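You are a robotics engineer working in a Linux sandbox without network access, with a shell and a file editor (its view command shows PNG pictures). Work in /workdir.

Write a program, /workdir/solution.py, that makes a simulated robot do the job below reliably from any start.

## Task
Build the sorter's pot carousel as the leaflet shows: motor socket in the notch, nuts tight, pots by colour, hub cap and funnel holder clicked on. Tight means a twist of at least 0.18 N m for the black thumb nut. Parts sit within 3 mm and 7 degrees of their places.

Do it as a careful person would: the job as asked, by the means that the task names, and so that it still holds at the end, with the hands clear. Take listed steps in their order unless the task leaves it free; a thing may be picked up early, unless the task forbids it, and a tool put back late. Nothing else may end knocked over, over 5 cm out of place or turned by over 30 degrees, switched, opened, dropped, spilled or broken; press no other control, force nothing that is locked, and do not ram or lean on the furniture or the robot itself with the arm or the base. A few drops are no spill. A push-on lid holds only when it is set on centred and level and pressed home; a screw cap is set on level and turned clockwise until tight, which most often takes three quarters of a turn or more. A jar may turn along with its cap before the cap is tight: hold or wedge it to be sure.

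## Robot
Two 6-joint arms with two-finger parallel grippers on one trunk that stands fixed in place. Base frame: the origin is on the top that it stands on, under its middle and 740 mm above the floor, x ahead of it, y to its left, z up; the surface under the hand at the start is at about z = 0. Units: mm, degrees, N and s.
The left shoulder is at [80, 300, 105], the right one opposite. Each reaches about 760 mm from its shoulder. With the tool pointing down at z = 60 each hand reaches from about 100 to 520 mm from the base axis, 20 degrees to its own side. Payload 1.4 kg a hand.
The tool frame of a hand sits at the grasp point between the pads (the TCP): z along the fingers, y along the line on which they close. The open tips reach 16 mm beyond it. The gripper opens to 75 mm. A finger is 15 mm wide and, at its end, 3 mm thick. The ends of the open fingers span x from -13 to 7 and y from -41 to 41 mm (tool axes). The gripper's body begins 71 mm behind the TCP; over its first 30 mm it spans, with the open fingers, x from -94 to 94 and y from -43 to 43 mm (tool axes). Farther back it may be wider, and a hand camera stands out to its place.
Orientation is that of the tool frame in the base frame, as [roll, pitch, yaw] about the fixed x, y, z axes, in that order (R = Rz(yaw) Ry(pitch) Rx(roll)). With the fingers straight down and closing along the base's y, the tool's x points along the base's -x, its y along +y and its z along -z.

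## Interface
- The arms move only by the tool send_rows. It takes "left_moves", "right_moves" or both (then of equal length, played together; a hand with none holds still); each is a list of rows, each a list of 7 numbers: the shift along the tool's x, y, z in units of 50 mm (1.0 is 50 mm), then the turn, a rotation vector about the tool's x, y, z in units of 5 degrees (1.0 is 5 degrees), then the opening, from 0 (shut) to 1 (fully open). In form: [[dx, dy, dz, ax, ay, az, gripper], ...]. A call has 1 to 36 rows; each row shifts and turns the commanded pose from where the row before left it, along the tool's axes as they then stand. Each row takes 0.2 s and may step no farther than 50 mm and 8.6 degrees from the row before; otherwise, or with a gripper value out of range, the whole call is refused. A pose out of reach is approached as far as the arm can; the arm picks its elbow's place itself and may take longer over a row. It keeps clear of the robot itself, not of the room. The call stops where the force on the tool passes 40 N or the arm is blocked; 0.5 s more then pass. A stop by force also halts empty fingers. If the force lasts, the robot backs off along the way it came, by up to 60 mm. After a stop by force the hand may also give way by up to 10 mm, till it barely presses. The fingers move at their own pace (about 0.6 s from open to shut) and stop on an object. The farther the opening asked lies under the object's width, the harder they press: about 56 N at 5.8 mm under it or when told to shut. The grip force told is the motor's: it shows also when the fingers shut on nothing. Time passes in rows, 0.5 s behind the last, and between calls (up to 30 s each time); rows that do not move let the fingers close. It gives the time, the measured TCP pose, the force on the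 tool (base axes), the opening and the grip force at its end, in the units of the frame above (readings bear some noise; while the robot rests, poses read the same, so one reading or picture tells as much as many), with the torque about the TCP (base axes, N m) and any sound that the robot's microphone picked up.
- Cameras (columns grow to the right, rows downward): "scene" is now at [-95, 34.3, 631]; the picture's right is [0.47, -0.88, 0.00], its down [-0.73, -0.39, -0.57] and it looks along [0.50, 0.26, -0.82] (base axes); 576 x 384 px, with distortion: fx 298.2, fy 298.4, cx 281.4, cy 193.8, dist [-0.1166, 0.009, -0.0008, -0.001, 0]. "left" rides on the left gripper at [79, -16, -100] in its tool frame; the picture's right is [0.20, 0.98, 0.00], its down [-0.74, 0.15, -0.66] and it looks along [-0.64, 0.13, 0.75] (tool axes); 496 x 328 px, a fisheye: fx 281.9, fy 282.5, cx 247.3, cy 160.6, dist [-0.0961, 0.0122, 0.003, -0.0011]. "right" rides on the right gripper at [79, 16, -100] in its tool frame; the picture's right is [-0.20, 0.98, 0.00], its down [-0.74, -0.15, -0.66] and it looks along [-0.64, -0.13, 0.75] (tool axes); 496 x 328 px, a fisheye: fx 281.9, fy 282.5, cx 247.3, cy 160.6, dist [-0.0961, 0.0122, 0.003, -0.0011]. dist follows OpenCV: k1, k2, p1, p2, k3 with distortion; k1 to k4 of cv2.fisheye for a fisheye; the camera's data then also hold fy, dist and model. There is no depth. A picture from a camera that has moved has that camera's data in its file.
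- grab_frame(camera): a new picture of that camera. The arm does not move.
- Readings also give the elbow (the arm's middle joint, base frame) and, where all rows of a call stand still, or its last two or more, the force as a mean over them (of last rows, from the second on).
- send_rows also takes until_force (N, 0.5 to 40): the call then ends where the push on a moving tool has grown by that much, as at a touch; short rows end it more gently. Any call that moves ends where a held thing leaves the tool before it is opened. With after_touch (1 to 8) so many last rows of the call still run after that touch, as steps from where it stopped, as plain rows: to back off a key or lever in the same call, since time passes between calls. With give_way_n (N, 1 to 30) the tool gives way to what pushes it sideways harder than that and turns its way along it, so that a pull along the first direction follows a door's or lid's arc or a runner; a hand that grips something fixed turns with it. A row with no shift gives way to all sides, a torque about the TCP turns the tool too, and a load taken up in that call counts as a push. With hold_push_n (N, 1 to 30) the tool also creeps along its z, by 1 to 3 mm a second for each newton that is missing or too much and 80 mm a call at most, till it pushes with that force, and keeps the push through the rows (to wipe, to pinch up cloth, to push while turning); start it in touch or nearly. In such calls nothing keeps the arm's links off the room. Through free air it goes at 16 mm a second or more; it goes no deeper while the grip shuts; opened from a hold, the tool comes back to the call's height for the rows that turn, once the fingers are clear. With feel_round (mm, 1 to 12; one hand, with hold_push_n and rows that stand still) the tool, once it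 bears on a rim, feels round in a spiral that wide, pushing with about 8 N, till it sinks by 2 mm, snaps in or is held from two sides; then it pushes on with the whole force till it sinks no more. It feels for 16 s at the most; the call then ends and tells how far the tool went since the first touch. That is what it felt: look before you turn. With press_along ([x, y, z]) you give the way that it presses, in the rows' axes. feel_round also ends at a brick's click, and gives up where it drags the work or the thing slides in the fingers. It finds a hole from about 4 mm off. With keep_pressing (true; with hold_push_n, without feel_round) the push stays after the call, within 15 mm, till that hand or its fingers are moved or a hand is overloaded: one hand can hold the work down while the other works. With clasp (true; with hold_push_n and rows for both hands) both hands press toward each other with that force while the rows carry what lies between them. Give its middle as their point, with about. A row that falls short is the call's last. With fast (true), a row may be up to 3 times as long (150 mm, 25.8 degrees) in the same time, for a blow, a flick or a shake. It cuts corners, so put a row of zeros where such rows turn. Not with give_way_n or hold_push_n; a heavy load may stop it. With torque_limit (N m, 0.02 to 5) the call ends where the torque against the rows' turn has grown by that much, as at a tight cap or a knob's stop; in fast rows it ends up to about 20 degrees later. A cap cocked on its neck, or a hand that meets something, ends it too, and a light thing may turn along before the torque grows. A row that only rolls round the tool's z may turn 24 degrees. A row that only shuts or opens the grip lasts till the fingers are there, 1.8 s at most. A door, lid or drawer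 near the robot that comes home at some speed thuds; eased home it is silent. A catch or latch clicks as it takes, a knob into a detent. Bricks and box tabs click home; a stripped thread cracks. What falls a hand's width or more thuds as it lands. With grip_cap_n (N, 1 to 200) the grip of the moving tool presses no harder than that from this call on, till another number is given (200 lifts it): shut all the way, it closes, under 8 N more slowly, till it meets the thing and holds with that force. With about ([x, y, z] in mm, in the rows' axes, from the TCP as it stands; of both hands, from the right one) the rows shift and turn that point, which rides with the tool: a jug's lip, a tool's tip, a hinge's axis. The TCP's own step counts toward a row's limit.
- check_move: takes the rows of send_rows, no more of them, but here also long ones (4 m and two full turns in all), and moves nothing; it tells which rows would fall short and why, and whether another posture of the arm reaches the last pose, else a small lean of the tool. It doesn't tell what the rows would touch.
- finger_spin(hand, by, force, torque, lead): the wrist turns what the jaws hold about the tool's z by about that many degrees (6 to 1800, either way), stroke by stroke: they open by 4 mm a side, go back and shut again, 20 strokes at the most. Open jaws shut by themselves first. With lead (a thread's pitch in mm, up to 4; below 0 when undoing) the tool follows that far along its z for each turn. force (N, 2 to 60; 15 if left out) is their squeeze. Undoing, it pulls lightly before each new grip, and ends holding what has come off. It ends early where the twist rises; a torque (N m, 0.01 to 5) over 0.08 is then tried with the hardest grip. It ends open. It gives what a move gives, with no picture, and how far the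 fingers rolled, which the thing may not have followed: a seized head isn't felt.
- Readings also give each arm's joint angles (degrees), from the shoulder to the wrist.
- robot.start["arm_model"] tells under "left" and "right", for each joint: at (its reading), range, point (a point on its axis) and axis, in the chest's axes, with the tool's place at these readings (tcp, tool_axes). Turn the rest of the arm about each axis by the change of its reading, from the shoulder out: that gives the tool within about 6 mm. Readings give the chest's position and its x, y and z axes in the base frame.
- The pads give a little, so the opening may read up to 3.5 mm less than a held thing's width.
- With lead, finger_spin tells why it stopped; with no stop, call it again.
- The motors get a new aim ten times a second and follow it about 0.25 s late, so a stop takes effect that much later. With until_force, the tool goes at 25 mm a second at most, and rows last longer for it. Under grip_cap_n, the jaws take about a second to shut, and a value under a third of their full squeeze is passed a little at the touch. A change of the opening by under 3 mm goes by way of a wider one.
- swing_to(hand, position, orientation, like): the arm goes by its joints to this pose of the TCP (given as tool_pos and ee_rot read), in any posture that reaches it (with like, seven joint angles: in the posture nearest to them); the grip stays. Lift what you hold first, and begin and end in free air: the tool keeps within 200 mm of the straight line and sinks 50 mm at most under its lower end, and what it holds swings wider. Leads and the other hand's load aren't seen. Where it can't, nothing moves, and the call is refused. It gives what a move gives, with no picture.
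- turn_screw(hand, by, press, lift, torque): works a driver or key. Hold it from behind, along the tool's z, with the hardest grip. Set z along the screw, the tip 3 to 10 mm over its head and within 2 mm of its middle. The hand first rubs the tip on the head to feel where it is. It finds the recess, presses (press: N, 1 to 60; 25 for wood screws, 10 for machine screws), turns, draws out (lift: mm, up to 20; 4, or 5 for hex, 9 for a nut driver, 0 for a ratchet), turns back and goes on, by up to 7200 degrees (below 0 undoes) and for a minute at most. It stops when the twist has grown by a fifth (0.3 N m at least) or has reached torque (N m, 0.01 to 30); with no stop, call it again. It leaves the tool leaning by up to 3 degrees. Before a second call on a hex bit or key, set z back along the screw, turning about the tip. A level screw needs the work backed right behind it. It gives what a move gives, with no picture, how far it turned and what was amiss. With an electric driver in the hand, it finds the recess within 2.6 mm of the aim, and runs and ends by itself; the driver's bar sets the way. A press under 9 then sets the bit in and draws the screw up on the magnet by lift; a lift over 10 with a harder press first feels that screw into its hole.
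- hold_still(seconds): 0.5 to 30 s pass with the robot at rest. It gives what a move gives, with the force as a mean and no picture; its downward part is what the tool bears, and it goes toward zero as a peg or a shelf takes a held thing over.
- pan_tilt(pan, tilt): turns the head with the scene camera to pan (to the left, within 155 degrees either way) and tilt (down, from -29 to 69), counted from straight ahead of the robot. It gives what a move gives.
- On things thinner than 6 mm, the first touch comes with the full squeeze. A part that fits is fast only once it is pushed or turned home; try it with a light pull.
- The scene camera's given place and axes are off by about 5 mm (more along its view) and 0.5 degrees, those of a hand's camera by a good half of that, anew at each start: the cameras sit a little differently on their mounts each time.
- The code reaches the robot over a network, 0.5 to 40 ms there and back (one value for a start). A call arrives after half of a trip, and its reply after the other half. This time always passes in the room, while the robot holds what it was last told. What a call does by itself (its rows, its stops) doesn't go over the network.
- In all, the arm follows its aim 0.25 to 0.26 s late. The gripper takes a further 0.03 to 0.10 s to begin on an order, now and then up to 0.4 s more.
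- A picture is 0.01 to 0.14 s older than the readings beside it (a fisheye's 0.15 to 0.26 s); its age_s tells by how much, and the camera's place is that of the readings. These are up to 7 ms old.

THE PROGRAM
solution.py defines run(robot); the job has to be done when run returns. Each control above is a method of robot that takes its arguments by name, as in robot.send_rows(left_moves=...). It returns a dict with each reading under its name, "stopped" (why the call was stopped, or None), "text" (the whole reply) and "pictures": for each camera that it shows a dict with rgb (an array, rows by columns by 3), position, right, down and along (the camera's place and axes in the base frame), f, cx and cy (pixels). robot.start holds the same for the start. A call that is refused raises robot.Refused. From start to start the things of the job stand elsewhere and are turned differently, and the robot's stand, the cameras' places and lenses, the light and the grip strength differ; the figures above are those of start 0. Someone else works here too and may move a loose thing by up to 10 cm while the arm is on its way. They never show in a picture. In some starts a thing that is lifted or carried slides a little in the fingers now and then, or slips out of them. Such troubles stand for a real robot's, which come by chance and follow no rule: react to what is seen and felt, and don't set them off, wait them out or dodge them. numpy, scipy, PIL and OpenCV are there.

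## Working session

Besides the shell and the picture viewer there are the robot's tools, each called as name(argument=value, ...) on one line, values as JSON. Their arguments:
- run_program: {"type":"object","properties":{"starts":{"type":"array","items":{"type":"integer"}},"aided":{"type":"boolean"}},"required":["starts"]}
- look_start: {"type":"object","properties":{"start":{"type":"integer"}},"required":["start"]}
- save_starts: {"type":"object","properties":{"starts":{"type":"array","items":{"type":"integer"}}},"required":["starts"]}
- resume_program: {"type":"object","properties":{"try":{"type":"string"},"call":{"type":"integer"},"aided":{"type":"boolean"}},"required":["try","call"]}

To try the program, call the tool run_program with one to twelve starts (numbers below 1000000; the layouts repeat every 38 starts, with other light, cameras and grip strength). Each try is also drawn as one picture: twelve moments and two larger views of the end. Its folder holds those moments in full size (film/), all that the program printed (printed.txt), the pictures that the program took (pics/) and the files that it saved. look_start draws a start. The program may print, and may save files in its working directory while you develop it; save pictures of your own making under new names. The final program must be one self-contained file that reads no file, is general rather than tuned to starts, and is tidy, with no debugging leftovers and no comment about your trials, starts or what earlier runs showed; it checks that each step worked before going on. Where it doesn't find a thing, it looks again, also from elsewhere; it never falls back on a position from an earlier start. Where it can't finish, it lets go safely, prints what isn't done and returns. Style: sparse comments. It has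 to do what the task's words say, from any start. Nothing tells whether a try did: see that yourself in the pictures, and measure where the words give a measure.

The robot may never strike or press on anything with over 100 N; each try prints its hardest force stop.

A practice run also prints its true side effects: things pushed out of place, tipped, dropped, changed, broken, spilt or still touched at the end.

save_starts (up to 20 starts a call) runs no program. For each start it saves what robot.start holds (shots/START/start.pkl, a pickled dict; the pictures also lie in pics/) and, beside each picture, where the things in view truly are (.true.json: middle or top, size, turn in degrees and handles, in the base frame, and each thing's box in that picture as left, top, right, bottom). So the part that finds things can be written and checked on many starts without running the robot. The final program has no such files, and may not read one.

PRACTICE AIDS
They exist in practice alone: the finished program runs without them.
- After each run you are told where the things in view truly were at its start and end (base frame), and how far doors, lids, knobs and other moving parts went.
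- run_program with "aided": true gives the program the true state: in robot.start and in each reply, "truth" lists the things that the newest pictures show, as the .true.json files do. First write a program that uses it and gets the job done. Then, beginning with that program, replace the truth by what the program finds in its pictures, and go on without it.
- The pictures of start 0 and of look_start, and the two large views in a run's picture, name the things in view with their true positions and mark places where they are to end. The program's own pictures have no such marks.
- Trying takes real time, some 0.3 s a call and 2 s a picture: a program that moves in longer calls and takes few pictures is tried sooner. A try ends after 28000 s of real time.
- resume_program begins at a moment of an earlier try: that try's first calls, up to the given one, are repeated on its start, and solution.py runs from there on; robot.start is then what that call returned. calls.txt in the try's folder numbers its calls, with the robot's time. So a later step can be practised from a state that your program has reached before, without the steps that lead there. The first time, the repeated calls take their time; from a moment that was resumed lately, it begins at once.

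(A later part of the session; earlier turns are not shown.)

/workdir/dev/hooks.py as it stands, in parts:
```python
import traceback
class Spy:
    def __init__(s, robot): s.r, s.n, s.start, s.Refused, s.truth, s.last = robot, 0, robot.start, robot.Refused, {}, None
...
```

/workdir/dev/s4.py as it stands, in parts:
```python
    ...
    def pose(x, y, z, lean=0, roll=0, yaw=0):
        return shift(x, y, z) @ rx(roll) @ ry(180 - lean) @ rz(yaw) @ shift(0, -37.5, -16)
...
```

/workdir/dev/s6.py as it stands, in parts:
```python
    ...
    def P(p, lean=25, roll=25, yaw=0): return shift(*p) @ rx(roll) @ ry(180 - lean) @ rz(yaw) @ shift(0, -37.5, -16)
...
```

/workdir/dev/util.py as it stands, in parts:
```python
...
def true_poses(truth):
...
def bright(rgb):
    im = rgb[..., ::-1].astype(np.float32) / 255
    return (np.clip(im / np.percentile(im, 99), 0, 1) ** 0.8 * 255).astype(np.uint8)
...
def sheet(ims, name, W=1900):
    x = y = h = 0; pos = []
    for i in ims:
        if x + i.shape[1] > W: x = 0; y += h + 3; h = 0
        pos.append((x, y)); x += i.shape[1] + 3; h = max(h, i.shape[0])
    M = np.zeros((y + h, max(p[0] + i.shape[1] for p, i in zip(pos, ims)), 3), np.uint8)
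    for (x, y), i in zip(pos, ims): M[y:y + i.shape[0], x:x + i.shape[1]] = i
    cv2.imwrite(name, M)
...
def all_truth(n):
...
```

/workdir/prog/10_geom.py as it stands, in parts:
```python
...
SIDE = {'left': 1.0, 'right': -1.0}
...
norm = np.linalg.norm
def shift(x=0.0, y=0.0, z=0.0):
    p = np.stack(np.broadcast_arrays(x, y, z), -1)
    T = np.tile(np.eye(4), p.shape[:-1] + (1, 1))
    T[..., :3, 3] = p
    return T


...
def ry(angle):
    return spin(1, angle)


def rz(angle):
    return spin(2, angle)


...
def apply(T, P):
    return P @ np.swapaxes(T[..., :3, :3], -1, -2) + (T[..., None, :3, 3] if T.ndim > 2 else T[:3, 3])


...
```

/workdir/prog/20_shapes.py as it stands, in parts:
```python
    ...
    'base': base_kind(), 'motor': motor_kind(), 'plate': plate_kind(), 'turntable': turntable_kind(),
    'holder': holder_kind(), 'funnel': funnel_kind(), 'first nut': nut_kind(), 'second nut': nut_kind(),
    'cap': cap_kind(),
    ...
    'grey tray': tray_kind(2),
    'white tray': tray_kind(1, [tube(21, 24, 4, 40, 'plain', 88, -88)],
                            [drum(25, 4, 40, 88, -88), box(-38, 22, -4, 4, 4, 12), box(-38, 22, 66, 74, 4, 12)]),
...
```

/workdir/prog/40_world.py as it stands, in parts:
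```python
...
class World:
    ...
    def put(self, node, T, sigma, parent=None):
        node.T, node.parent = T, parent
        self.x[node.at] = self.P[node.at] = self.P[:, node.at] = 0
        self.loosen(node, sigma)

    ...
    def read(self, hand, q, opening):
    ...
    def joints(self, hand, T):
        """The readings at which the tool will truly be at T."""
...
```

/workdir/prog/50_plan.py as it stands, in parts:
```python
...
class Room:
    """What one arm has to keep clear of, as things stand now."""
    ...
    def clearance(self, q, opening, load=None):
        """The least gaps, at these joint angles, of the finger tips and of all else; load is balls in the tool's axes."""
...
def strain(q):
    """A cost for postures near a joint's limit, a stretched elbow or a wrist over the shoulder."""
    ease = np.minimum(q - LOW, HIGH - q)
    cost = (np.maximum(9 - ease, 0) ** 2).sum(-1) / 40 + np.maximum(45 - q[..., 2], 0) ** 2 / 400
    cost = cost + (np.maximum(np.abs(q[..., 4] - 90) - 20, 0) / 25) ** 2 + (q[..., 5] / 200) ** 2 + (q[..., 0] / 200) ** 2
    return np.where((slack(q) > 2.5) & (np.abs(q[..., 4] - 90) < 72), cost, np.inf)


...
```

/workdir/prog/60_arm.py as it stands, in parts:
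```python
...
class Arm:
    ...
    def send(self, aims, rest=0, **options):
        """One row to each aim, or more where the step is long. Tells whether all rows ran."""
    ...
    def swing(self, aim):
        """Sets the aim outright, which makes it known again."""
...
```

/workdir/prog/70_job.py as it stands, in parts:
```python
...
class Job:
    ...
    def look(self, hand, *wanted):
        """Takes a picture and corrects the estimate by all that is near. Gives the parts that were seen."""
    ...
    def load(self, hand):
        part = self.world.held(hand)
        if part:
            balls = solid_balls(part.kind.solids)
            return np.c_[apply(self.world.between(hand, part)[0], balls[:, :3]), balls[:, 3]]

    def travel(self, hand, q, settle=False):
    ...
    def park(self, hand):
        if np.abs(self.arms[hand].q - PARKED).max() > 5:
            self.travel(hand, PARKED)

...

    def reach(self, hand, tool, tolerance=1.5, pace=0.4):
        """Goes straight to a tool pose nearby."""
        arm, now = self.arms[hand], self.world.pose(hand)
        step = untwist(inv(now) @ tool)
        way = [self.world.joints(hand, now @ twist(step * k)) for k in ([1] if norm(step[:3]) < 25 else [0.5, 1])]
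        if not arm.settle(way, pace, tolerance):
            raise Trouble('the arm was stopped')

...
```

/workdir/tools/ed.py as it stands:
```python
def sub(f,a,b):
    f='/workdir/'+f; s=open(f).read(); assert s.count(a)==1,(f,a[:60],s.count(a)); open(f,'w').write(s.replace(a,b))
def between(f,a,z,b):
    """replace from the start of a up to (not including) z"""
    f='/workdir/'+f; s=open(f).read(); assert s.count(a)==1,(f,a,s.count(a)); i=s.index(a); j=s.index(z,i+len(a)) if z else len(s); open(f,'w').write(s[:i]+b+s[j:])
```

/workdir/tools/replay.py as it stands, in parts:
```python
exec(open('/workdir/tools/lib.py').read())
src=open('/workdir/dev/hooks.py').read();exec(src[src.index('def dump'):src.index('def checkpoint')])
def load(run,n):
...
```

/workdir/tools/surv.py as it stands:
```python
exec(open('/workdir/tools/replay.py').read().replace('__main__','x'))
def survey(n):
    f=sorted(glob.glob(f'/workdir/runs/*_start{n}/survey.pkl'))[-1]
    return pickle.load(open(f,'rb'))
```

run_program(starts=[38,39,40,43], aided=true)

```text
start 38: the program ran to its end; ended at 45 s after 25 calls; force stops 0; side effects: club tee is still touched; picture: runs/023_start38/film.png
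truly, at the start (base frame, mm): carousel base middle [245.0, 356.0, 94.0], turned 94.0 degrees; stepper motor middle [241.0, 148.0, 53.0], turned -57.0 degrees; motor plate middle [342.0, 102.0, 15.0], turned -90.0 degrees; turntable middle [388.0, 675.0, 15.0], turned -90.0 degrees; red sorting pot middle [251.0, 582.0, 22.0], turned -65.0 degrees; yellow sorting pot middle [402.0, 547.0, 22.0], turned 9.0 degrees; green sorting pot middle [248.0, 731.0, 22.0], turned -90.0 degrees; blue sorting pot middle [121.0, 500.0, 18.0], turned -23.0 degrees; feed funnel middle [438.0, -21.0, 31.0], turned -90.0 degrees; black thumb nut middle [100.0, 163.0, 7.0], turned 168.0 degrees; black thumb nut middle [258.0, -47.0, 11.0], turned 119.0 degrees; hub cap middle [468.0, 442.0, 8.0], turned 155.0 degrees; funnel holder middle [435.0, 97.0, 14.0], turned -90.0 degrees; teal club t-shirt middle [345.0, -241.0, 37.0], its own corners (two of the hem, then the upper outer ends) [[412.0, -248.0, 6.0], [336.0, -265.0, 6.0], [315.0, -144.0, 5.0], [392.0, -316.0, 7.0]], the middle of its top edge [238.0, -192.0, 6.0], 18% lying open; shirt basket middle [340.0, -232.0, 40.0], turned 180.0 degrees; carousel leaflet middle [612.0, 340.0, 133.0], turned -88.0 degrees
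truly, at the end (base frame, mm): carousel base middle [245.0, 356.0, 94.0], turned 94.0 degrees; stepper motor middle [241.0, 148.0, 53.0], turned -57.0 degrees; motor plate middle [342.0, 102.0, 15.0], turned -90.0 degrees; turntable middle [388.0, 675.0, 15.0], turned -90.0 degrees; red sorting pot middle [251.0, 582.0, 22.0], turned -65.0 degrees; yellow sorting pot middle [402.0, 547.0, 22.0], turned 9.0 degrees; green sorting pot middle [248.0, 731.0, 22.0], turned -90.0 degrees; blue sorting pot middle [121.0, 500.0, 18.0], turned -23.0 degrees; feed funnel middle [438.0, -21.0, 31.0], turned -90.0 degrees; black thumb nut middle [100.0, 163.0, 7.0], turned 168.0 degrees; black thumb nut middle [258.0, -47.0, 11.0], turned 119.0 degrees; hub cap middle [468.0, 442.0, 8.0], turned 155.0 degrees; funnel holder middle [435.0, 97.0, 14.0], turned -90.0 degrees; teal club t-shirt middle [370.0, -284.0, 112.0], its own corners (two of the hem, then the upper outer ends) [[379.0, -213.0, 7.0], [361.0, -264.0, 60.0], [351.0, -302.0, 5.0], [425.0, -316.0, 8.0]], the middle of its top edge [346.0, -271.0, 20.0], 11% lying open; shirt basket middle [340.0, -232.0, 40.0], turned 180.0 degrees; white motor tray middle [350.0, 67.0, 20.0], turned -90.0 degrees
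pull gap 56 Ldev 87 Rdev 69 F 24 14.0 180
  snap gap 69 Ldev 74 Rdev 34 F 11 16.4 231
  snap gap 69 Ldev 73 Rdev 34 F 11 18.6 267
  snap gap 70 Ldev 75 Rdev 32 F 8 20.9 299
  snap gap 70 Ldev 75 Rdev 32 F 7 23.1 332
tw gap 65 Ldev 68 Rdev 32 F 9 27.6 394
  snap gap 65 Ldev 67 Rdev 32 F 8 29.8 422
  snap gap 65 Ldev 67 Rdev 33 F 7 32.2 449
tw gap 64 Ldev 66 Rdev 42 F 4 41.0 525
  snap gap 65 Ldev 64 Rdev 42 F 7 43.3 547
  snap gap 65 Ldev 65 Rdev 41 F 7 45.5 568

start 39: the program ran to its end; ended at 44 s after 21 calls; force stops 0; side effects: club tee is still touched; picture: runs/023_start39/film.png
truly, at the start (base frame, mm): carousel base middle [345.0, 348.0, 94.0], turned 79.0 degrees; stepper motor middle [160.0, 125.0, 49.0], turned 114.0 degrees; motor plate middle [342.0, 102.0, 15.0], turned -90.0 degrees; turntable middle [388.0, 675.0, 15.0], turned -90.0 degrees; red sorting pot middle [98.0, 489.0, 18.0], turned -164.0 degrees; yellow sorting pot middle [358.0, 533.0, 22.0], turned -90.0 degrees; green sorting pot middle [122.0, 650.0, 18.0], turned -41.0 degrees; blue sorting pot middle [280.0, 529.0, 22.0], turned -32.0 degrees; feed funnel middle [438.0, -21.0, 31.0], turned -90.0 degrees; black thumb nut middle [187.0, 19.0, 7.0], turned -146.0 degrees; black thumb nut middle [311.0, -43.0, 11.0], turned 42.0 degrees; hub cap middle [475.0, 450.0, 8.0], turned -128.0 degrees; funnel holder middle [435.0, 96.0, 14.0], turned -90.0 degrees; teal club t-shirt middle [345.0, -242.0, 37.0], its own corners (two of the hem, then the upper outer ends) [[412.0, -249.0, 6.0], [336.0, -265.0, 6.0], [315.0, -144.0, 5.0], [392.0, -316.0, 7.0]], the middle of its top edge [238.0, -192.0, 6.0], 18% lying open; shirt basket middle [340.0, -232.0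, 40.0], turned 180.0 degrees; carousel leaflet middle [606.0, 318.0, 133.0], turned -90.0 degrees
truly, at the end (base frame, mm): carousel base middle [345.0, 348.0, 94.0], turned 79.0 degrees; stepper motor middle [160.0, 125.0, 49.0], turned 114.0 degrees; motor plate middle [342.0, 102.0, 15.0], turned -90.0 degrees; turntable middle [388.0, 675.0, 15.0], turned -90.0 degrees; red sorting pot middle [98.0, 489.0, 18.0], turned -164.0 degrees; yellow sorting pot middle [358.0, 533.0, 22.0], turned -90.0 degrees; green sorting pot middle [122.0, 650.0, 18.0], turned -41.0 degrees; blue sorting pot middle [280.0, 529.0, 22.0], turned -32.0 degrees; feed funnel middle [438.0, -21.0, 31.0], turned -90.0 degrees; black thumb nut middle [187.0, 19.0, 7.0], turned -146.0 degrees; black thumb nut middle [311.0, -43.0, 11.0], turned 42.0 degrees; hub cap middle [475.0, 450.0, 8.0], turned -128.0 degrees; funnel holder middle [435.0, 96.0, 14.0], turned -90.0 degrees; teal club t-shirt middle [374.0, -273.0, 77.0], its own corners (two of the hem, then the upper outer ends) [[397.0, -187.0, 6.0], [358.0, -237.0, 33.0], [298.0, -199.0, 5.0], [447.0, -299.0, 7.0]], the middle of its top edge [257.0, -282.0, 6.0], 16% lying open; shirt basket middle [340.0, -232.0, 40.0], turned 180.0 degrees; white motor tray middle [350.0, 67.0, 20.0], turned -90.0 degrees
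side gap 82 Ldev 30 Rdev 70 F 17 14.8 218
  snap gap 91 Ldev 32 Rdev 59 F 12 17.0 264
  snap gap 92 Ldev 32 Rdev 58 F 10 19.7 313
tw gap 91 Ldev 29 Rdev 55 F 7 24.7 395
  snap gap 91 Ldev 28 Rdev 55 F 8 27.8 451
  snap gap 91 Ldev 28 Rdev 56 F 7 30.3 488
tw gap 80 Ldev 26 Rdev 67 F 11 39.4 604
  snap gap 87 Ldev 26 Rdev 60 F 9 41.8 629
  snap gap 89 Ldev 26 Rdev 59 F 10 44.1 650

start 40: the program ran to its end; ended at 4 s after 2 calls; force stops 0; side effects: club tee is still touched; picture: runs/023_start40/film.png
truly, at the start (base frame, mm): carousel base middle [342.0, 385.0, 94.0], turned 178.0 degrees; stepper motor middle [134.0, 111.0, 49.0], turned -132.0 degrees; motor plate middle [342.0, 102.0, 15.0], turned -90.0 degrees; turntable middle [388.0, 675.0, 15.0], turned -90.0 degrees; red sorting pot middle [234.0, 621.0, 22.0], turned 69.0 degrees; yellow sorting pot middle [385.0, 519.0, 22.0], turned -49.0 degrees; green sorting pot middle [58.0, 570.0, 18.0], turned -149.0 degrees; blue sorting pot middle [134.0, 489.0, 18.0], turned -68.0 degrees; feed funnel middle [545.0, 10.0, 23.0], turned -118.0 degrees; black thumb nut middle [266.0, 88.0, 11.0], turned 23.0 degrees; black thumb nut middle [236.0, -48.0, 11.0], turned -80.0 degrees; hub cap middle [471.0, 504.0, 12.0], turned 0.0 degrees; funnel holder middle [435.0, 59.0, 14.0], turned 82.0 degrees; teal club t-shirt middle [345.0, -241.0, 37.0], its own corners (two of the hem, then the upper outer ends) [[412.0, -249.0, 6.0], [336.0, -265.0, 6.0], [315.0, -144.0, 5.0], [392.0, -316.0, 7.0]], the middle of its top edge [238.0, -192.0, 6.0], 18% lying open; shirt basket middle [340.0, -232.0, 40.0], turned 180.0 degrees; grey pot tray middle [350.0, 633.0, 5.0], turned -90.0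 degrees
truly, at the end (base frame, mm): carousel base middle [342.0, 385.0, 94.0], turned 178.0 degrees; stepper motor middle [134.0, 111.0, 49.0], turned -132.0 degrees; motor plate middle [342.0, 102.0, 15.0], turned -90.0 degrees; turntable middle [388.0, 675.0, 15.0], turned -90.0 degrees; red sorting pot middle [234.0, 621.0, 22.0], turned 69.0 degrees; yellow sorting pot middle [385.0, 519.0, 22.0], turned -49.0 degrees; green sorting pot middle [58.0, 570.0, 18.0], turned -149.0 degrees; blue sorting pot middle [134.0, 489.0, 18.0], turned -68.0 degrees; feed funnel middle [545.0, 10.0, 23.0], turned -118.0 degrees; black thumb nut middle [266.0, 88.0, 11.0], turned 23.0 degrees; black thumb nut middle [236.0, -48.0, 11.0], turned -80.0 degrees; hub cap middle [471.0, 504.0, 12.0], turned 0.0 degrees; funnel holder middle [435.0, 59.0, 14.0], turned 82.0 degrees; teal club t-shirt middle [345.0, -241.0, 37.0], its own corners (two of the hem, then the upper outer ends) [[412.0, -248.0, 6.0], [336.0, -265.0, 6.0], [315.0, -144.0, 5.0], [392.0, -316.0, 7.0]], the middle of its top edge [238.0, -192.0, 6.0], 18% lying open; shirt basket middle [340.0, -232.0, 40.0], turned 180.0 degrees; white motor tray middle [350.0, 67.0, 20.0], turned -90.0 degrees

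start 43: the program ran to its end; ended at 26 s after 13 calls; force stops 2, the hardest at 40 N; side effects: club tee is still touched; picture: runs/023_start43/film.png
truly, at the start (base frame, mm): carousel base middle [284.0, 332.0, 94.0], turned -160.0 degrees; stepper motor middle [149.0, 124.0, 49.0], turned -7.0 degrees; motor plate middle [342.0, 102.0, 15.0], turned -90.0 degrees; turntable middle [388.0, 675.0, 15.0], turned -90.0 degrees; red sorting pot middle [186.0, 662.0, 18.0], turned -18.0 degrees; yellow sorting pot middle [380.0, 546.0, 22.0], turned -81.0 degrees; green sorting pot middle [76.0, 706.0, 18.0], turned 144.0 degrees; blue sorting pot middle [103.0, 467.0, 18.0], turned 36.0 degrees; feed funnel middle [398.0, -56.0, 27.0], turned -79.0 degrees; black thumb nut middle [226.0, 43.0, 11.0], turned -151.0 degrees; black thumb nut middle [325.0, -26.0, 11.0], turned -48.0 degrees; hub cap middle [467.0, 445.0, 8.0], turned 126.0 degrees; funnel holder middle [433.0, 39.0, 14.0], turned 149.0 degrees; teal club t-shirt middle [343.0, -243.0, 37.0], its own corners (two of the hem, then the upper outer ends) [[412.0, -247.0, 6.0], [336.0, -265.0, 5.0], [315.0, -144.0, 5.0], [392.0, -315.0, 7.0]], the middle of its top edge [238.0, -191.0, 6.0], 18% lying open; shirt basket middle [340.0, -232.0, 40.0], turned 180.0 degrees; carousel leaflet middle [615.0, 301.0, 133.0], turned -89.0 degrees
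truly, at the end (base frame, mm): carousel base middle [284.0, 332.0, 94.0], turned -160.0 degrees; stepper motor middle [149.0, 124.0, 49.0], turned -7.0 degrees; motor plate middle [342.0, 102.0, 15.0], turned -90.0 degrees; turntable middle [388.0, 675.0, 15.0], turned -90.0 degrees; red sorting pot middle [186.0, 662.0, 18.0], turned -18.0 degrees; yellow sorting pot middle [380.0, 546.0, 22.0], turned -81.0 degrees; green sorting pot middle [76.0, 706.0, 18.0], turned 144.0 degrees; blue sorting pot middle [103.0, 467.0, 18.0], turned 36.0 degrees; feed funnel middle [398.0, -56.0, 27.0], turned -79.0 degrees; black thumb nut middle [226.0, 43.0, 11.0], turned -151.0 degrees; black thumb nut middle [325.0, -26.0, 11.0], turned -48.0 degrees; hub cap middle [467.0, 445.0, 8.0], turned 126.0 degrees; funnel holder middle [433.0, 39.0, 14.0], turned 149.0 degrees; teal club t-shirt middle [305.0, -292.0, 86.0], its own corners (two of the hem, then the upper outer ends) [[364.0, -263.0, 6.0], [297.0, -278.0, 25.0], [289.0, -189.0, 23.0], [390.0, -318.0, 7.0]], the middle of its top edge [190.0, -287.0, 6.0], 15% lying open; shirt basket middle [340.0, -232.0, 40.0], turned 180.0 degrees; white motor tray middle [350.0, 67.0, 20.0], turned -90.0 degrees
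axial100 gap 53 Ldev 46 Rdev 46 F 10 17.4 235
axial150 gap 55 Ldev 65 Rdev 75 F 27 18.7 260
   STOP 8 send_rows stopped in row 6 (right hand): the force on the tool passed its limit at 40 N (the readings are from after the stop); the commanded pose is now the measured one
   TEXT 8 send_rows stops so far: 1, the hardest at 40 N | stopped in row 6 (right hand): the force on the tool passed its limit at 40 N (the readings are from after the stop); the commanded pose is now the measured one
axial200 gap 51 Ldev 88 Rdev 0 F 3 20.4 288
   STOP 9 send_rows stopped in row 4 (right hand): the force on the tool passed its limit at 40 N (the readings are from after the stop); the commanded pose is now the measured one
   TEXT 9 send_rows stops so far: 2, the hardest at 40 N | stopped in row 4 (right hand): the force on the tool passed its limit at 40 N (the readings are from after the stop); the commanded pose is now the measured one
axial250 gap 51 Ldev 93 Rdev 0 F 4 21.7 310
   TEXT 10 send_rows stops so far: 2, the hardest at 40 N
   TEXT 11 send_rows stops so far: 2, the hardest at 40 N
  snap gap 53 Ldev 92 Rdev 8 F 7 23.5 338
   TEXT 12 send_rows stops so far: 2, the hardest at 40 N
   TEXT 13 send_rows stops so far: 2, the hardest at 40 N
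  snap gap 53 Ldev 91 Rdev 6 F 9 25.9 377
```

```bash
cd /workdir
cat > /tmp/a.py <<'E'
exec(open('/workdir/tools/surv.py').read())
ims=[]
for n in (41,45,47,52,55,58,62):
    S=survey(n)
    ims.append(cv2.resize(bright(S[1]['data']['rgb']),None,fx=1.1,fy=1.1))
S=survey(45)
ims+= [cv2.resize(bright(S[k]['data']['rgb']),None,fx=1.1,fy=1.1) for k in (6,7)]
sheet(ims,'view/a.png',1920)
E
python3 /tmp/a.py
```

```text
(no output)
```

View /workdir/view/a.png

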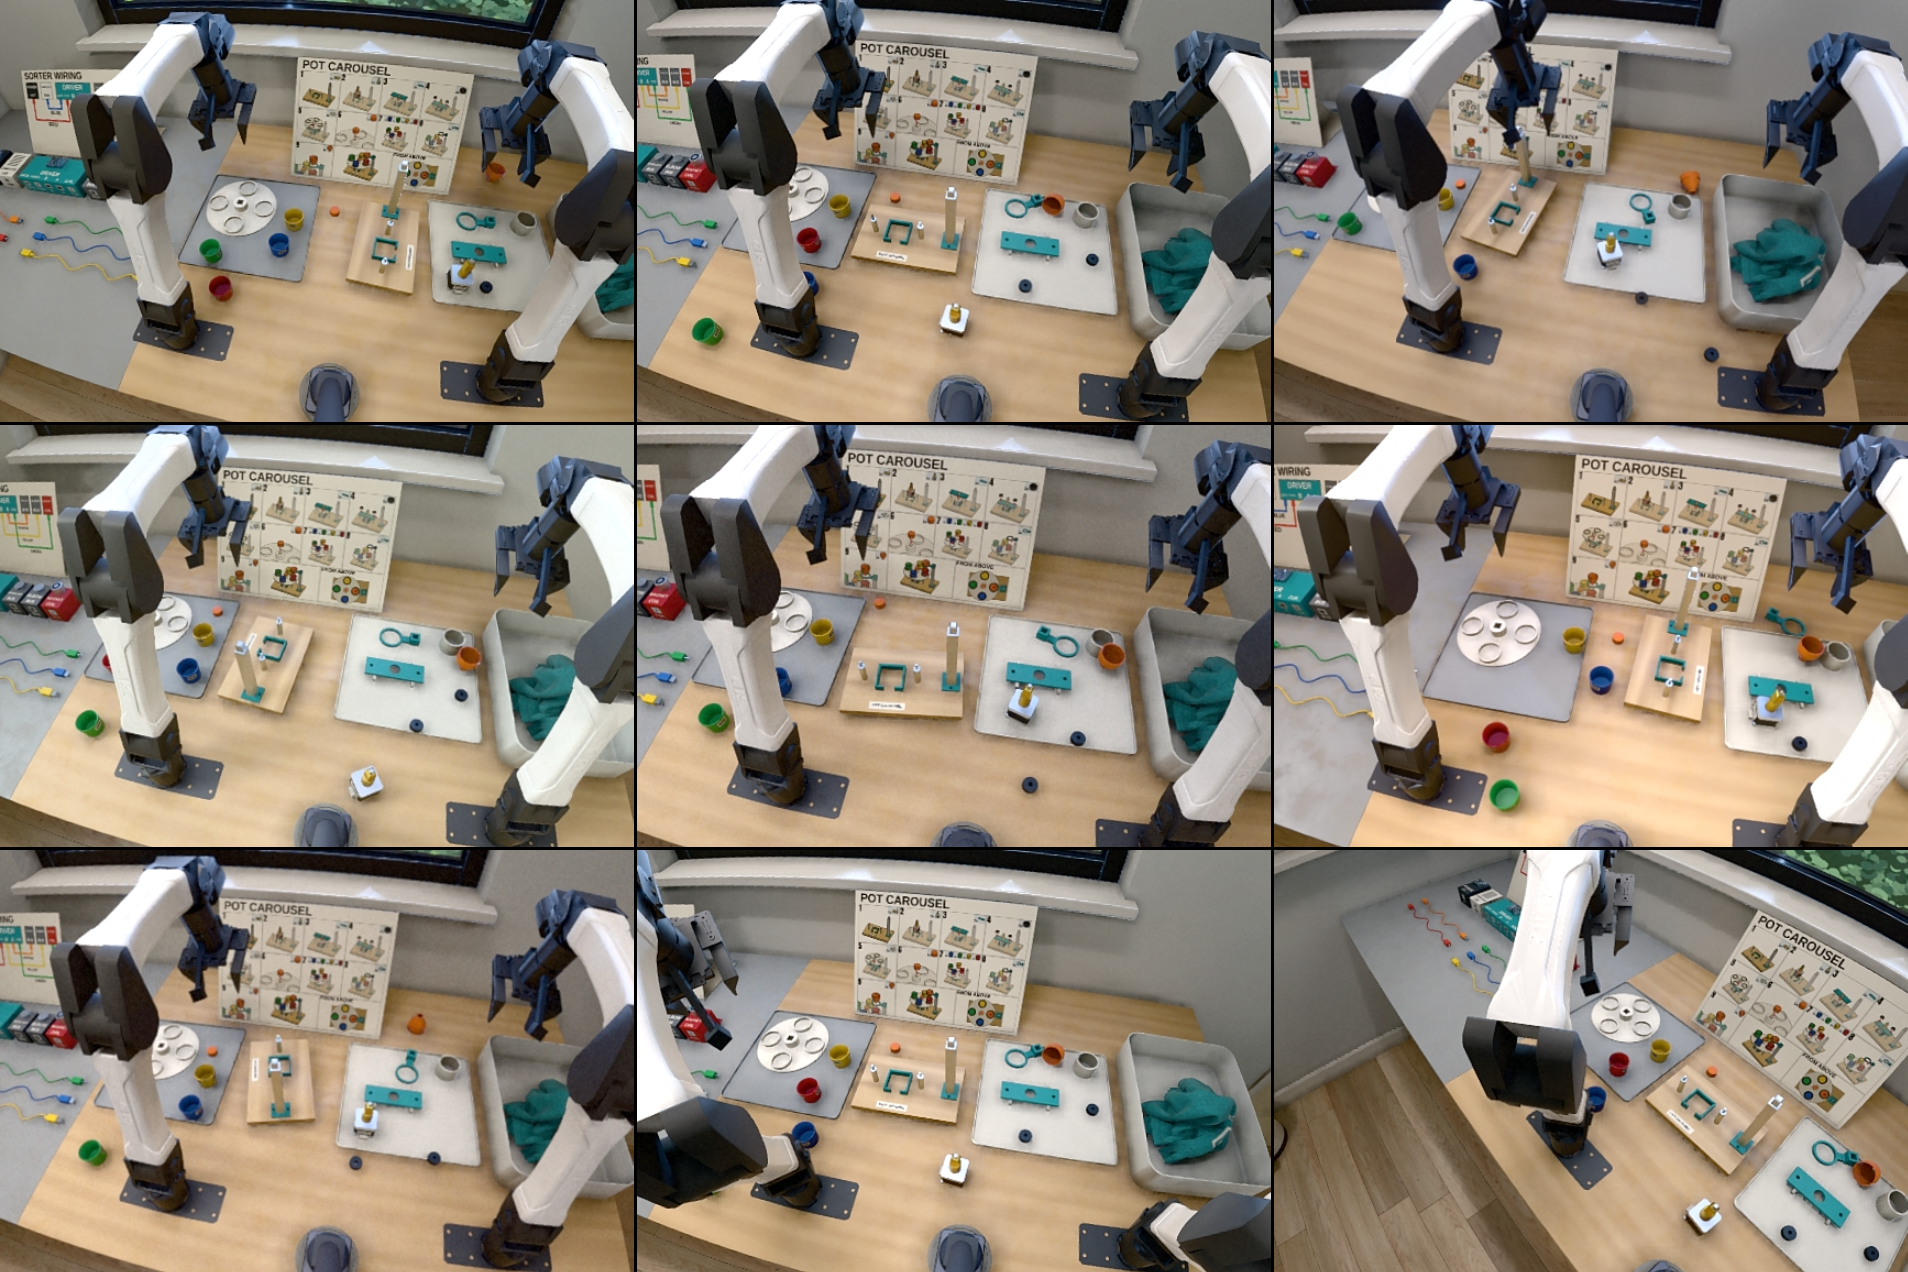

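```bash
cd /workdir && python3 - <<'E'
exec(open('tools/ed.py').read())
sub('prog/70_job.py',"    def reach(self, hand, tool,",'''    def vantage(self, hand, point, azimuths=range(0, 360, 30), far=90):
        """The cost and the readings of the easiest posture that gives the hand's camera a good view of a point."""
        room = Room(self.world, hand)
        azimuth, lean, more = (a.ravel() for a in np.meshgrid(azimuths, (-15, 0, 15, 30, 45), (0, 40, 90)))
        back = far + more
        q = room.joints(shift(*point) @ rz(azimuth) @ ry(180 - lean) @ shift(0.47 * back - 32, 0, -back))
        cost = strain(q) + np.abs(lean) / 30 + more / 40
        ok = np.isfinite(cost)
        if ok.any():
            cost[ok] += np.where(np.min(room.clearance(q[ok], 75, self.load(hand)), 0) > 20, 0, np.inf)
        return cost.min(), q[np.argmin(cost)]

    def reach(self, hand, tool,''')
s=open('dev/hooks.py').read()
s=s.replace("import traceback\n","import traceback, builtins\n_log = open('log.txt', 'w')\ndef print(*a, **k):\n    k.pop('flush', 0); builtins.print(*a, **k, file=_log, flush=True)\n")
open('dev/hooks.py','w').write(s)
E
cat > dev/d1.py <<'E'
def layout_of(robot):
    T = true_poses(robot.start['truth'])['base']
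    return min(range(38), key=lambda n: norm(all_truth(n)['base'] - T))
def run(robot):
    job = Job(Spy(robot)); w = job.world; P = w.parts
    for k, T in all_truth(layout_of(robot)).items(): w.put(w.parts[k], T, (2, 2, .3, .1, .1, 2))
    w.put(P['leaflet'], shift(515, w.pose(P['leaflet'])[1, 3], 0) @ ry(27), np.ones(6))
    for h, a in job.arms.items(): a.swing(a.q + [0, -6, -10, -3, 0, 0]); a.send([], rest=1); job.look(h)
    for h in SIDE: job.park(h)
    mid = lambda k: apply(w.pose(P[k]), P[k].kind.shape.middle)
    hand = min(SIDE, key=lambda h: job.vantage(h, mid('funnel'))[0])
    todo = [('plate', range(0, 360, 30), 90)] + [('motor', [a - 15, a, a + 15], 90) for a in (-90, 0, 90)] + [('funnel', [a - 20, a, a + 20], f) for a, f in ((-80, 60), (0, 100), (0, 30), (80, 50))] + [('white tray', range(0, 360, 30), 200), ('first nut', range(0, 360, 30), 60)]
    for k, az, far in todo:
        c, q = job.vantage(hand, mid(k), az, far)
        if not np.isfinite(c): print('none', k, az); continue
        try: job.travel(hand, q)
        except Trouble as e: print(e); continue
        print(k, az, far); job.look(hand)
E
./mk hooks d1
```

```text
1629 solution.py
```

run_program(starts=[47,62,55,71], aided=true)

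```text
start 47: the program ran to its end; ended at 75 s after 30 calls; force stops 0; side effects: none; picture: runs/024_start47/film.png
truly, at the start (base frame, mm): carousel base middle [366.0, 266.0, 94.0], turned -10.0 degrees; stepper motor middle [277.0, 23.0, 53.0], turned -64.0 degrees; motor plate middle [342.0, 2.0, 15.0], turned -90.0 degrees; turntable middle [388.0, 575.0, 15.0], turned -90.0 degrees; red sorting pot middle [255.0, 484.0, 22.0], turned -161.0 degrees; yellow sorting pot middle [358.0, 433.0, 22.0], turned -90.0 degrees; green sorting pot middle [248.0, 631.0, 22.0], turned -90.0 degrees; blue sorting pot middle [198.0, 311.0, 18.0], turned 47.0 degrees; feed funnel middle [517.0, -148.0, 20.0], turned -95.0 degrees; black thumb nut middle [201.0, -51.0, 9.0], turned -23.0 degrees; black thumb nut middle [111.0, -187.0, 7.0], turned -55.0 degrees; hub cap middle [421.0, 420.0, 12.0], turned 126.0 degrees; funnel holder middle [429.0, -38.0, 14.0], turned -156.0 degrees; teal club t-shirt middle [331.0, -342.0, 39.0], its own corners (two of the hem, then the upper outer ends) [[412.0, -347.0, 6.0], [336.0, -365.0, 5.0], [315.0, -244.0, 5.0], [392.0, -415.0, 7.0]], the middle of its top edge [239.0, -290.0, 6.0], 17% lying open; shirt basket middle [340.0, -332.0, 40.0], turned 180.0 degrees; carousel leaflet middle [612.0, 279.0, 133.0], turned -89.0 degrees
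truly, at the end (base frame, mm): carousel base middle [366.0, 266.0, 94.0], turned -10.0 degrees; stepper motor middle [277.0, 23.0, 53.0], turned -64.0 degrees; motor plate middle [342.0, 2.0, 15.0], turned -90.0 degrees; turntable middle [388.0, 575.0, 15.0], turned -90.0 degrees; red sorting pot middle [255.0, 484.0, 22.0], turned -161.0 degrees; yellow sorting pot middle [358.0, 433.0, 22.0], turned -90.0 degrees; green sorting pot middle [248.0, 631.0, 22.0], turned -90.0 degrees; blue sorting pot middle [198.0, 311.0, 18.0], turned 47.0 degrees; feed funnel middle [517.0, -148.0, 20.0], turned -95.0 degrees; black thumb nut middle [201.0, -51.0, 9.0], turned -23.0 degrees; black thumb nut middle [111.0, -187.0, 7.0], turned -55.0 degrees; hub cap middle [421.0, 420.0, 12.0], turned 126.0 degrees; funnel holder middle [429.0, -38.0, 14.0], turned -156.0 degrees; white motor tray middle [350.0, -33.0, 20.0], turned -90.0 degrees; shirt basket middle [340.0, -332.0, 40.0], turned 180.0 degrees; teal club t-shirt middle [331.0, -342.0, 39.0], its own corners (two of the hem, then the upper outer ends) [[412.0, -347.0, 6.0], [336.0, -365.0, 5.0], [315.0, -244.0, 5.0], [392.0, -415.0, 7.0]], the middle of its top edge [239.0, -290.0, 6.0], 17% lying open

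start 62: the program ran to its end; ended at 56 s after 27 calls; force stops 0; side effects: none; picture: runs/024_start62/film.png
truly, at the start (base frame, mm): carousel base middle [348.0, 155.0, 94.0], turned -166.0 degrees; stepper motor middle [258.0, -41.0, 53.0], turned -90.0 degrees; motor plate middle [342.0, -98.0, 15.0], turned -90.0 degrees; turntable middle [386.0, 460.0, 15.0], turned -89.0 degrees; red sorting pot middle [181.0, 421.0, 18.0], turned 165.0 degrees; yellow sorting pot middle [319.0, 318.0, 22.0], turned -119.0 degrees; green sorting pot middle [98.0, 484.0, 18.0], turned 155.0 degrees; blue sorting pot middle [235.0, 320.0, 22.0], turned -16.0 degrees; feed funnel middle [576.0, -156.0, 23.0], turned 39.0 degrees; black thumb nut middle [181.0, -31.0, 7.0], turned 114.0 degrees; black thumb nut middle [211.0, -182.0, 13.0], turned 90.0 degrees; hub cap middle [400.0, 336.0, 12.0], turned -72.0 degrees; funnel holder middle [434.0, -133.0, 14.0], turned -11.0 degrees; grey pot tray middle [349.0, 418.0, 5.0], turned -89.0 degrees; teal club t-shirt middle [331.0, -442.0, 39.0], its own corners (two of the hem, then the upper outer ends) [[412.0, -447.0, 6.0], [336.0, -465.0, 5.0], [315.0, -344.0, 5.0], [392.0, -515.0, 7.0]], the middle of its top edge [239.0, -389.0, 6.0], 17% lying open; shirt basket middle [340.0, -432.0, 40.0], turned 180.0 degrees
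truly, at the end (base frame, mm): carousel base middle [348.0, 155.0, 94.0], turned -166.0 degrees; stepper motor middle [258.0, -41.0, 53.0], turned -90.0 degrees; motor plate middle [342.0, -98.0, 15.0], turned -90.0 degrees; turntable middle [386.0, 460.0, 15.0], turned -89.0 degrees; red sorting pot middle [181.0, 421.0, 18.0], turned 165.0 degrees; yellow sorting pot middle [319.0, 318.0, 22.0], turned -119.0 degrees; blue sorting pot middle [235.0, 320.0, 22.0], turned -16.0 degrees; feed funnel middle [576.0, -156.0, 23.0], turned 39.0 degrees; black thumb nut middle [181.0, -31.0, 7.0], turned 114.0 degrees; black thumb nut middle [211.0, -182.0, 13.0], turned 90.0 degrees; hub cap middle [400.0, 336.0, 12.0], turned -72.0 degrees; funnel holder middle [434.0, -133.0, 14.0], turned -11.0 degrees; white motor tray middle [350.0, -133.0, 20.0], turned -90.0 degrees; grey pot tray middle [349.0, 418.0, 5.0], turned -89.0 degrees; shirt basket middle [340.0, -432.0, 40.0], turned 180.0 degrees; teal club t-shirt middle [331.0, -442.0, 39.0], its own corners (two of the hem, then the upper outer ends) [[412.0, -447.0, 6.0], [336.0, -465.0, 5.0], [315.0, -344.0, 5.0], [392.0, -515.0, 7.0]], the middle of its top edge [239.0, -389.0, 6.0], 17% lying open

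start 55: the program ran to its end; ended at 51 s after 29 calls; force stops 0; side effects: none; picture: runs/024_start55/film.png
truly, at the start (base frame, mm): carousel base middle [285.0, 152.0, 94.0], turned -83.0 degrees; stepper motor middle [265.0, -69.0, 53.0], turned 71.0 degrees; motor plate middle [342.0, -98.0, 15.0], turned -90.0 degrees; turntable middle [388.0, 475.0, 15.0], turned -90.0 degrees; red sorting pot middle [248.0, 448.0, 22.0], turned -90.0 degrees; yellow sorting pot middle [365.0, 343.0, 22.0], turned 110.0 degrees; green sorting pot middle [142.0, 472.0, 18.0], turned -134.0 degrees; blue sorting pot middle [235.0, 384.0, 22.0], turned -100.0 degrees; feed funnel middle [395.0, -233.0, 28.0], turned 27.0 degrees; black thumb nut middle [222.0, -170.0, 12.0], turned 94.0 degrees; black thumb nut middle [130.0, -91.0, 7.0], turned 173.0 degrees; hub cap middle [479.0, 255.0, 8.0], turned 101.0 degrees; funnel holder middle [437.0, -137.0, 14.0], turned 67.0 degrees; teal club t-shirt middle [331.0, -442.0, 39.0], its own corners (two of the hem, then the upper outer ends) [[412.0, -447.0, 6.0], [336.0, -465.0, 5.0], [315.0, -344.0, 5.0], [392.0, -515.0, 7.0]], the middle of its top edge [239.0, -389.0, 6.0], 17% lying open; shirt basket middle [340.0, -432.0, 40.0], turned 180.0 degrees; grey pot tray middle [350.0, 433.0, 5.0], turned -90.0 degrees
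truly, at the end (base frame, mm): carousel base middle [285.0, 152.0, 94.0], turned -83.0 degrees; stepper motor middle [265.0, -69.0, 53.0], turned 71.0 degrees; motor plate middle [342.0, -98.0, 15.0], turned -90.0 degrees; turntable middle [388.0, 475.0, 15.0], turned -90.0 degrees; red sorting pot middle [248.0, 448.0, 22.0], turned -90.0 degrees; yellow sorting pot middle [365.0, 343.0, 22.0], turned 110.0 degrees; blue sorting pot middle [235.0, 384.0, 22.0], turned -100.0 degrees; feed funnel middle [395.0, -233.0, 28.0], turned 27.0 degrees; black thumb nut middle [222.0, -170.0, 12.0], turned 94.0 degrees; black thumb nut middle [130.0, -91.0, 7.0], turned 173.0 degrees; hub cap middle [479.0, 255.0, 8.0], turned 101.0 degrees; funnel holder middle [437.0, -137.0, 14.0], turned 67.0 degrees; white motor tray middle [350.0, -133.0, 20.0], turned -90.0 degrees; shirt basket middle [340.0, -432.0, 40.0], turned 180.0 degrees; teal club t-shirt middle [331.0, -442.0, 39.0], its own corners (two of the hem, then the upper outer ends) [[412.0, -447.0, 6.0], [336.0, -465.0, 5.0], [315.0, -344.0, 5.0], [392.0, -515.0, 7.0]], the middle of its top edge [239.0, -389.0, 6.0], 17% lying open; grey pot tray middle [350.0, 433.0, 5.0], turned -90.0 degrees

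start 71: the program ran to its end; ended at 52 s after 28 calls; force stops 0; side effects: none; picture: runs/024_start71/film.png
truly, at the start (base frame, mm): carousel base middle [371.0, 232.0, 94.0], turned 13.0 degrees; stepper motor middle [126.0, 34.0, 49.0], turned 85.0 degrees; motor plate middle [342.0, 2.0, 15.0], turned -90.0 degrees; turntable middle [388.0, 575.0, 15.0], turned -90.0 degrees; red sorting pot middle [248.0, 548.0, 22.0], turned -90.0 degrees; yellow sorting pot middle [324.0, 446.0, 22.0], turned -103.0 degrees; green sorting pot middle [62.0, 452.0, 18.0], turned 129.0 degrees; blue sorting pot middle [254.0, 463.0, 22.0], turned -90.0 degrees; feed funnel middle [438.0, -121.0, 31.0], turned -90.0 degrees; black thumb nut middle [243.0, 9.0, 11.0], turned -21.0 degrees; black thumb nut middle [195.0, -71.0, 7.0], turned -55.0 degrees; hub cap middle [419.0, 459.0, 12.0], turned -108.0 degrees; funnel holder middle [435.0, -3.0, 14.0], turned -90.0 degrees; teal club t-shirt middle [331.0, -342.0, 39.0], its own corners (two of the hem, then the upper outer ends) [[412.0, -347.0, 6.0], [336.0, -365.0, 5.0], [315.0, -244.0, 5.0], [392.0, -415.0, 7.0]], the middle of its top edge [239.0, -290.0, 6.0], 17% lying open; shirt basket middle [340.0, -332.0, 40.0], turned 180.0 degrees; grey pot tray middle [350.0, 533.0, 5.0], turned -90.0 degrees
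truly, at the end (base frame, mm): carousel base middle [371.0, 232.0, 94.0], turned 13.0 degrees; stepper motor middle [126.0, 34.0, 49.0], turned 85.0 degrees; motor plate middle [342.0, 2.0, 15.0], turned -90.0 degrees; turntable middle [388.0, 575.0, 15.0], turned -90.0 degrees; red sorting pot middle [248.0, 548.0, 22.0], turned -90.0 degrees; yellow sorting pot middle [324.0, 446.0, 22.0], turned -103.0 degrees; green sorting pot middle [62.0, 452.0, 18.0], turned 129.0 degrees; blue sorting pot middle [254.0, 463.0, 22.0], turned -90.0 degrees; feed funnel middle [438.0, -121.0, 31.0], turned -90.0 degrees; black thumb nut middle [243.0, 9.0, 11.0], turned -21.0 degrees; black thumb nut middle [195.0, -71.0, 7.0], turned -55.0 degrees; hub cap middle [419.0, 459.0, 12.0], turned -108.0 degrees; funnel holder middle [435.0, -3.0, 14.0], turned -90.0 degrees; white motor tray middle [350.0, -33.0, 20.0], turned -90.0 degrees; grey pot tray middle [350.0, 533.0, 5.0], turned -90.0 degrees; shirt basket middle [340.0, -332.0, 40.0], turned 180.0 degrees
```

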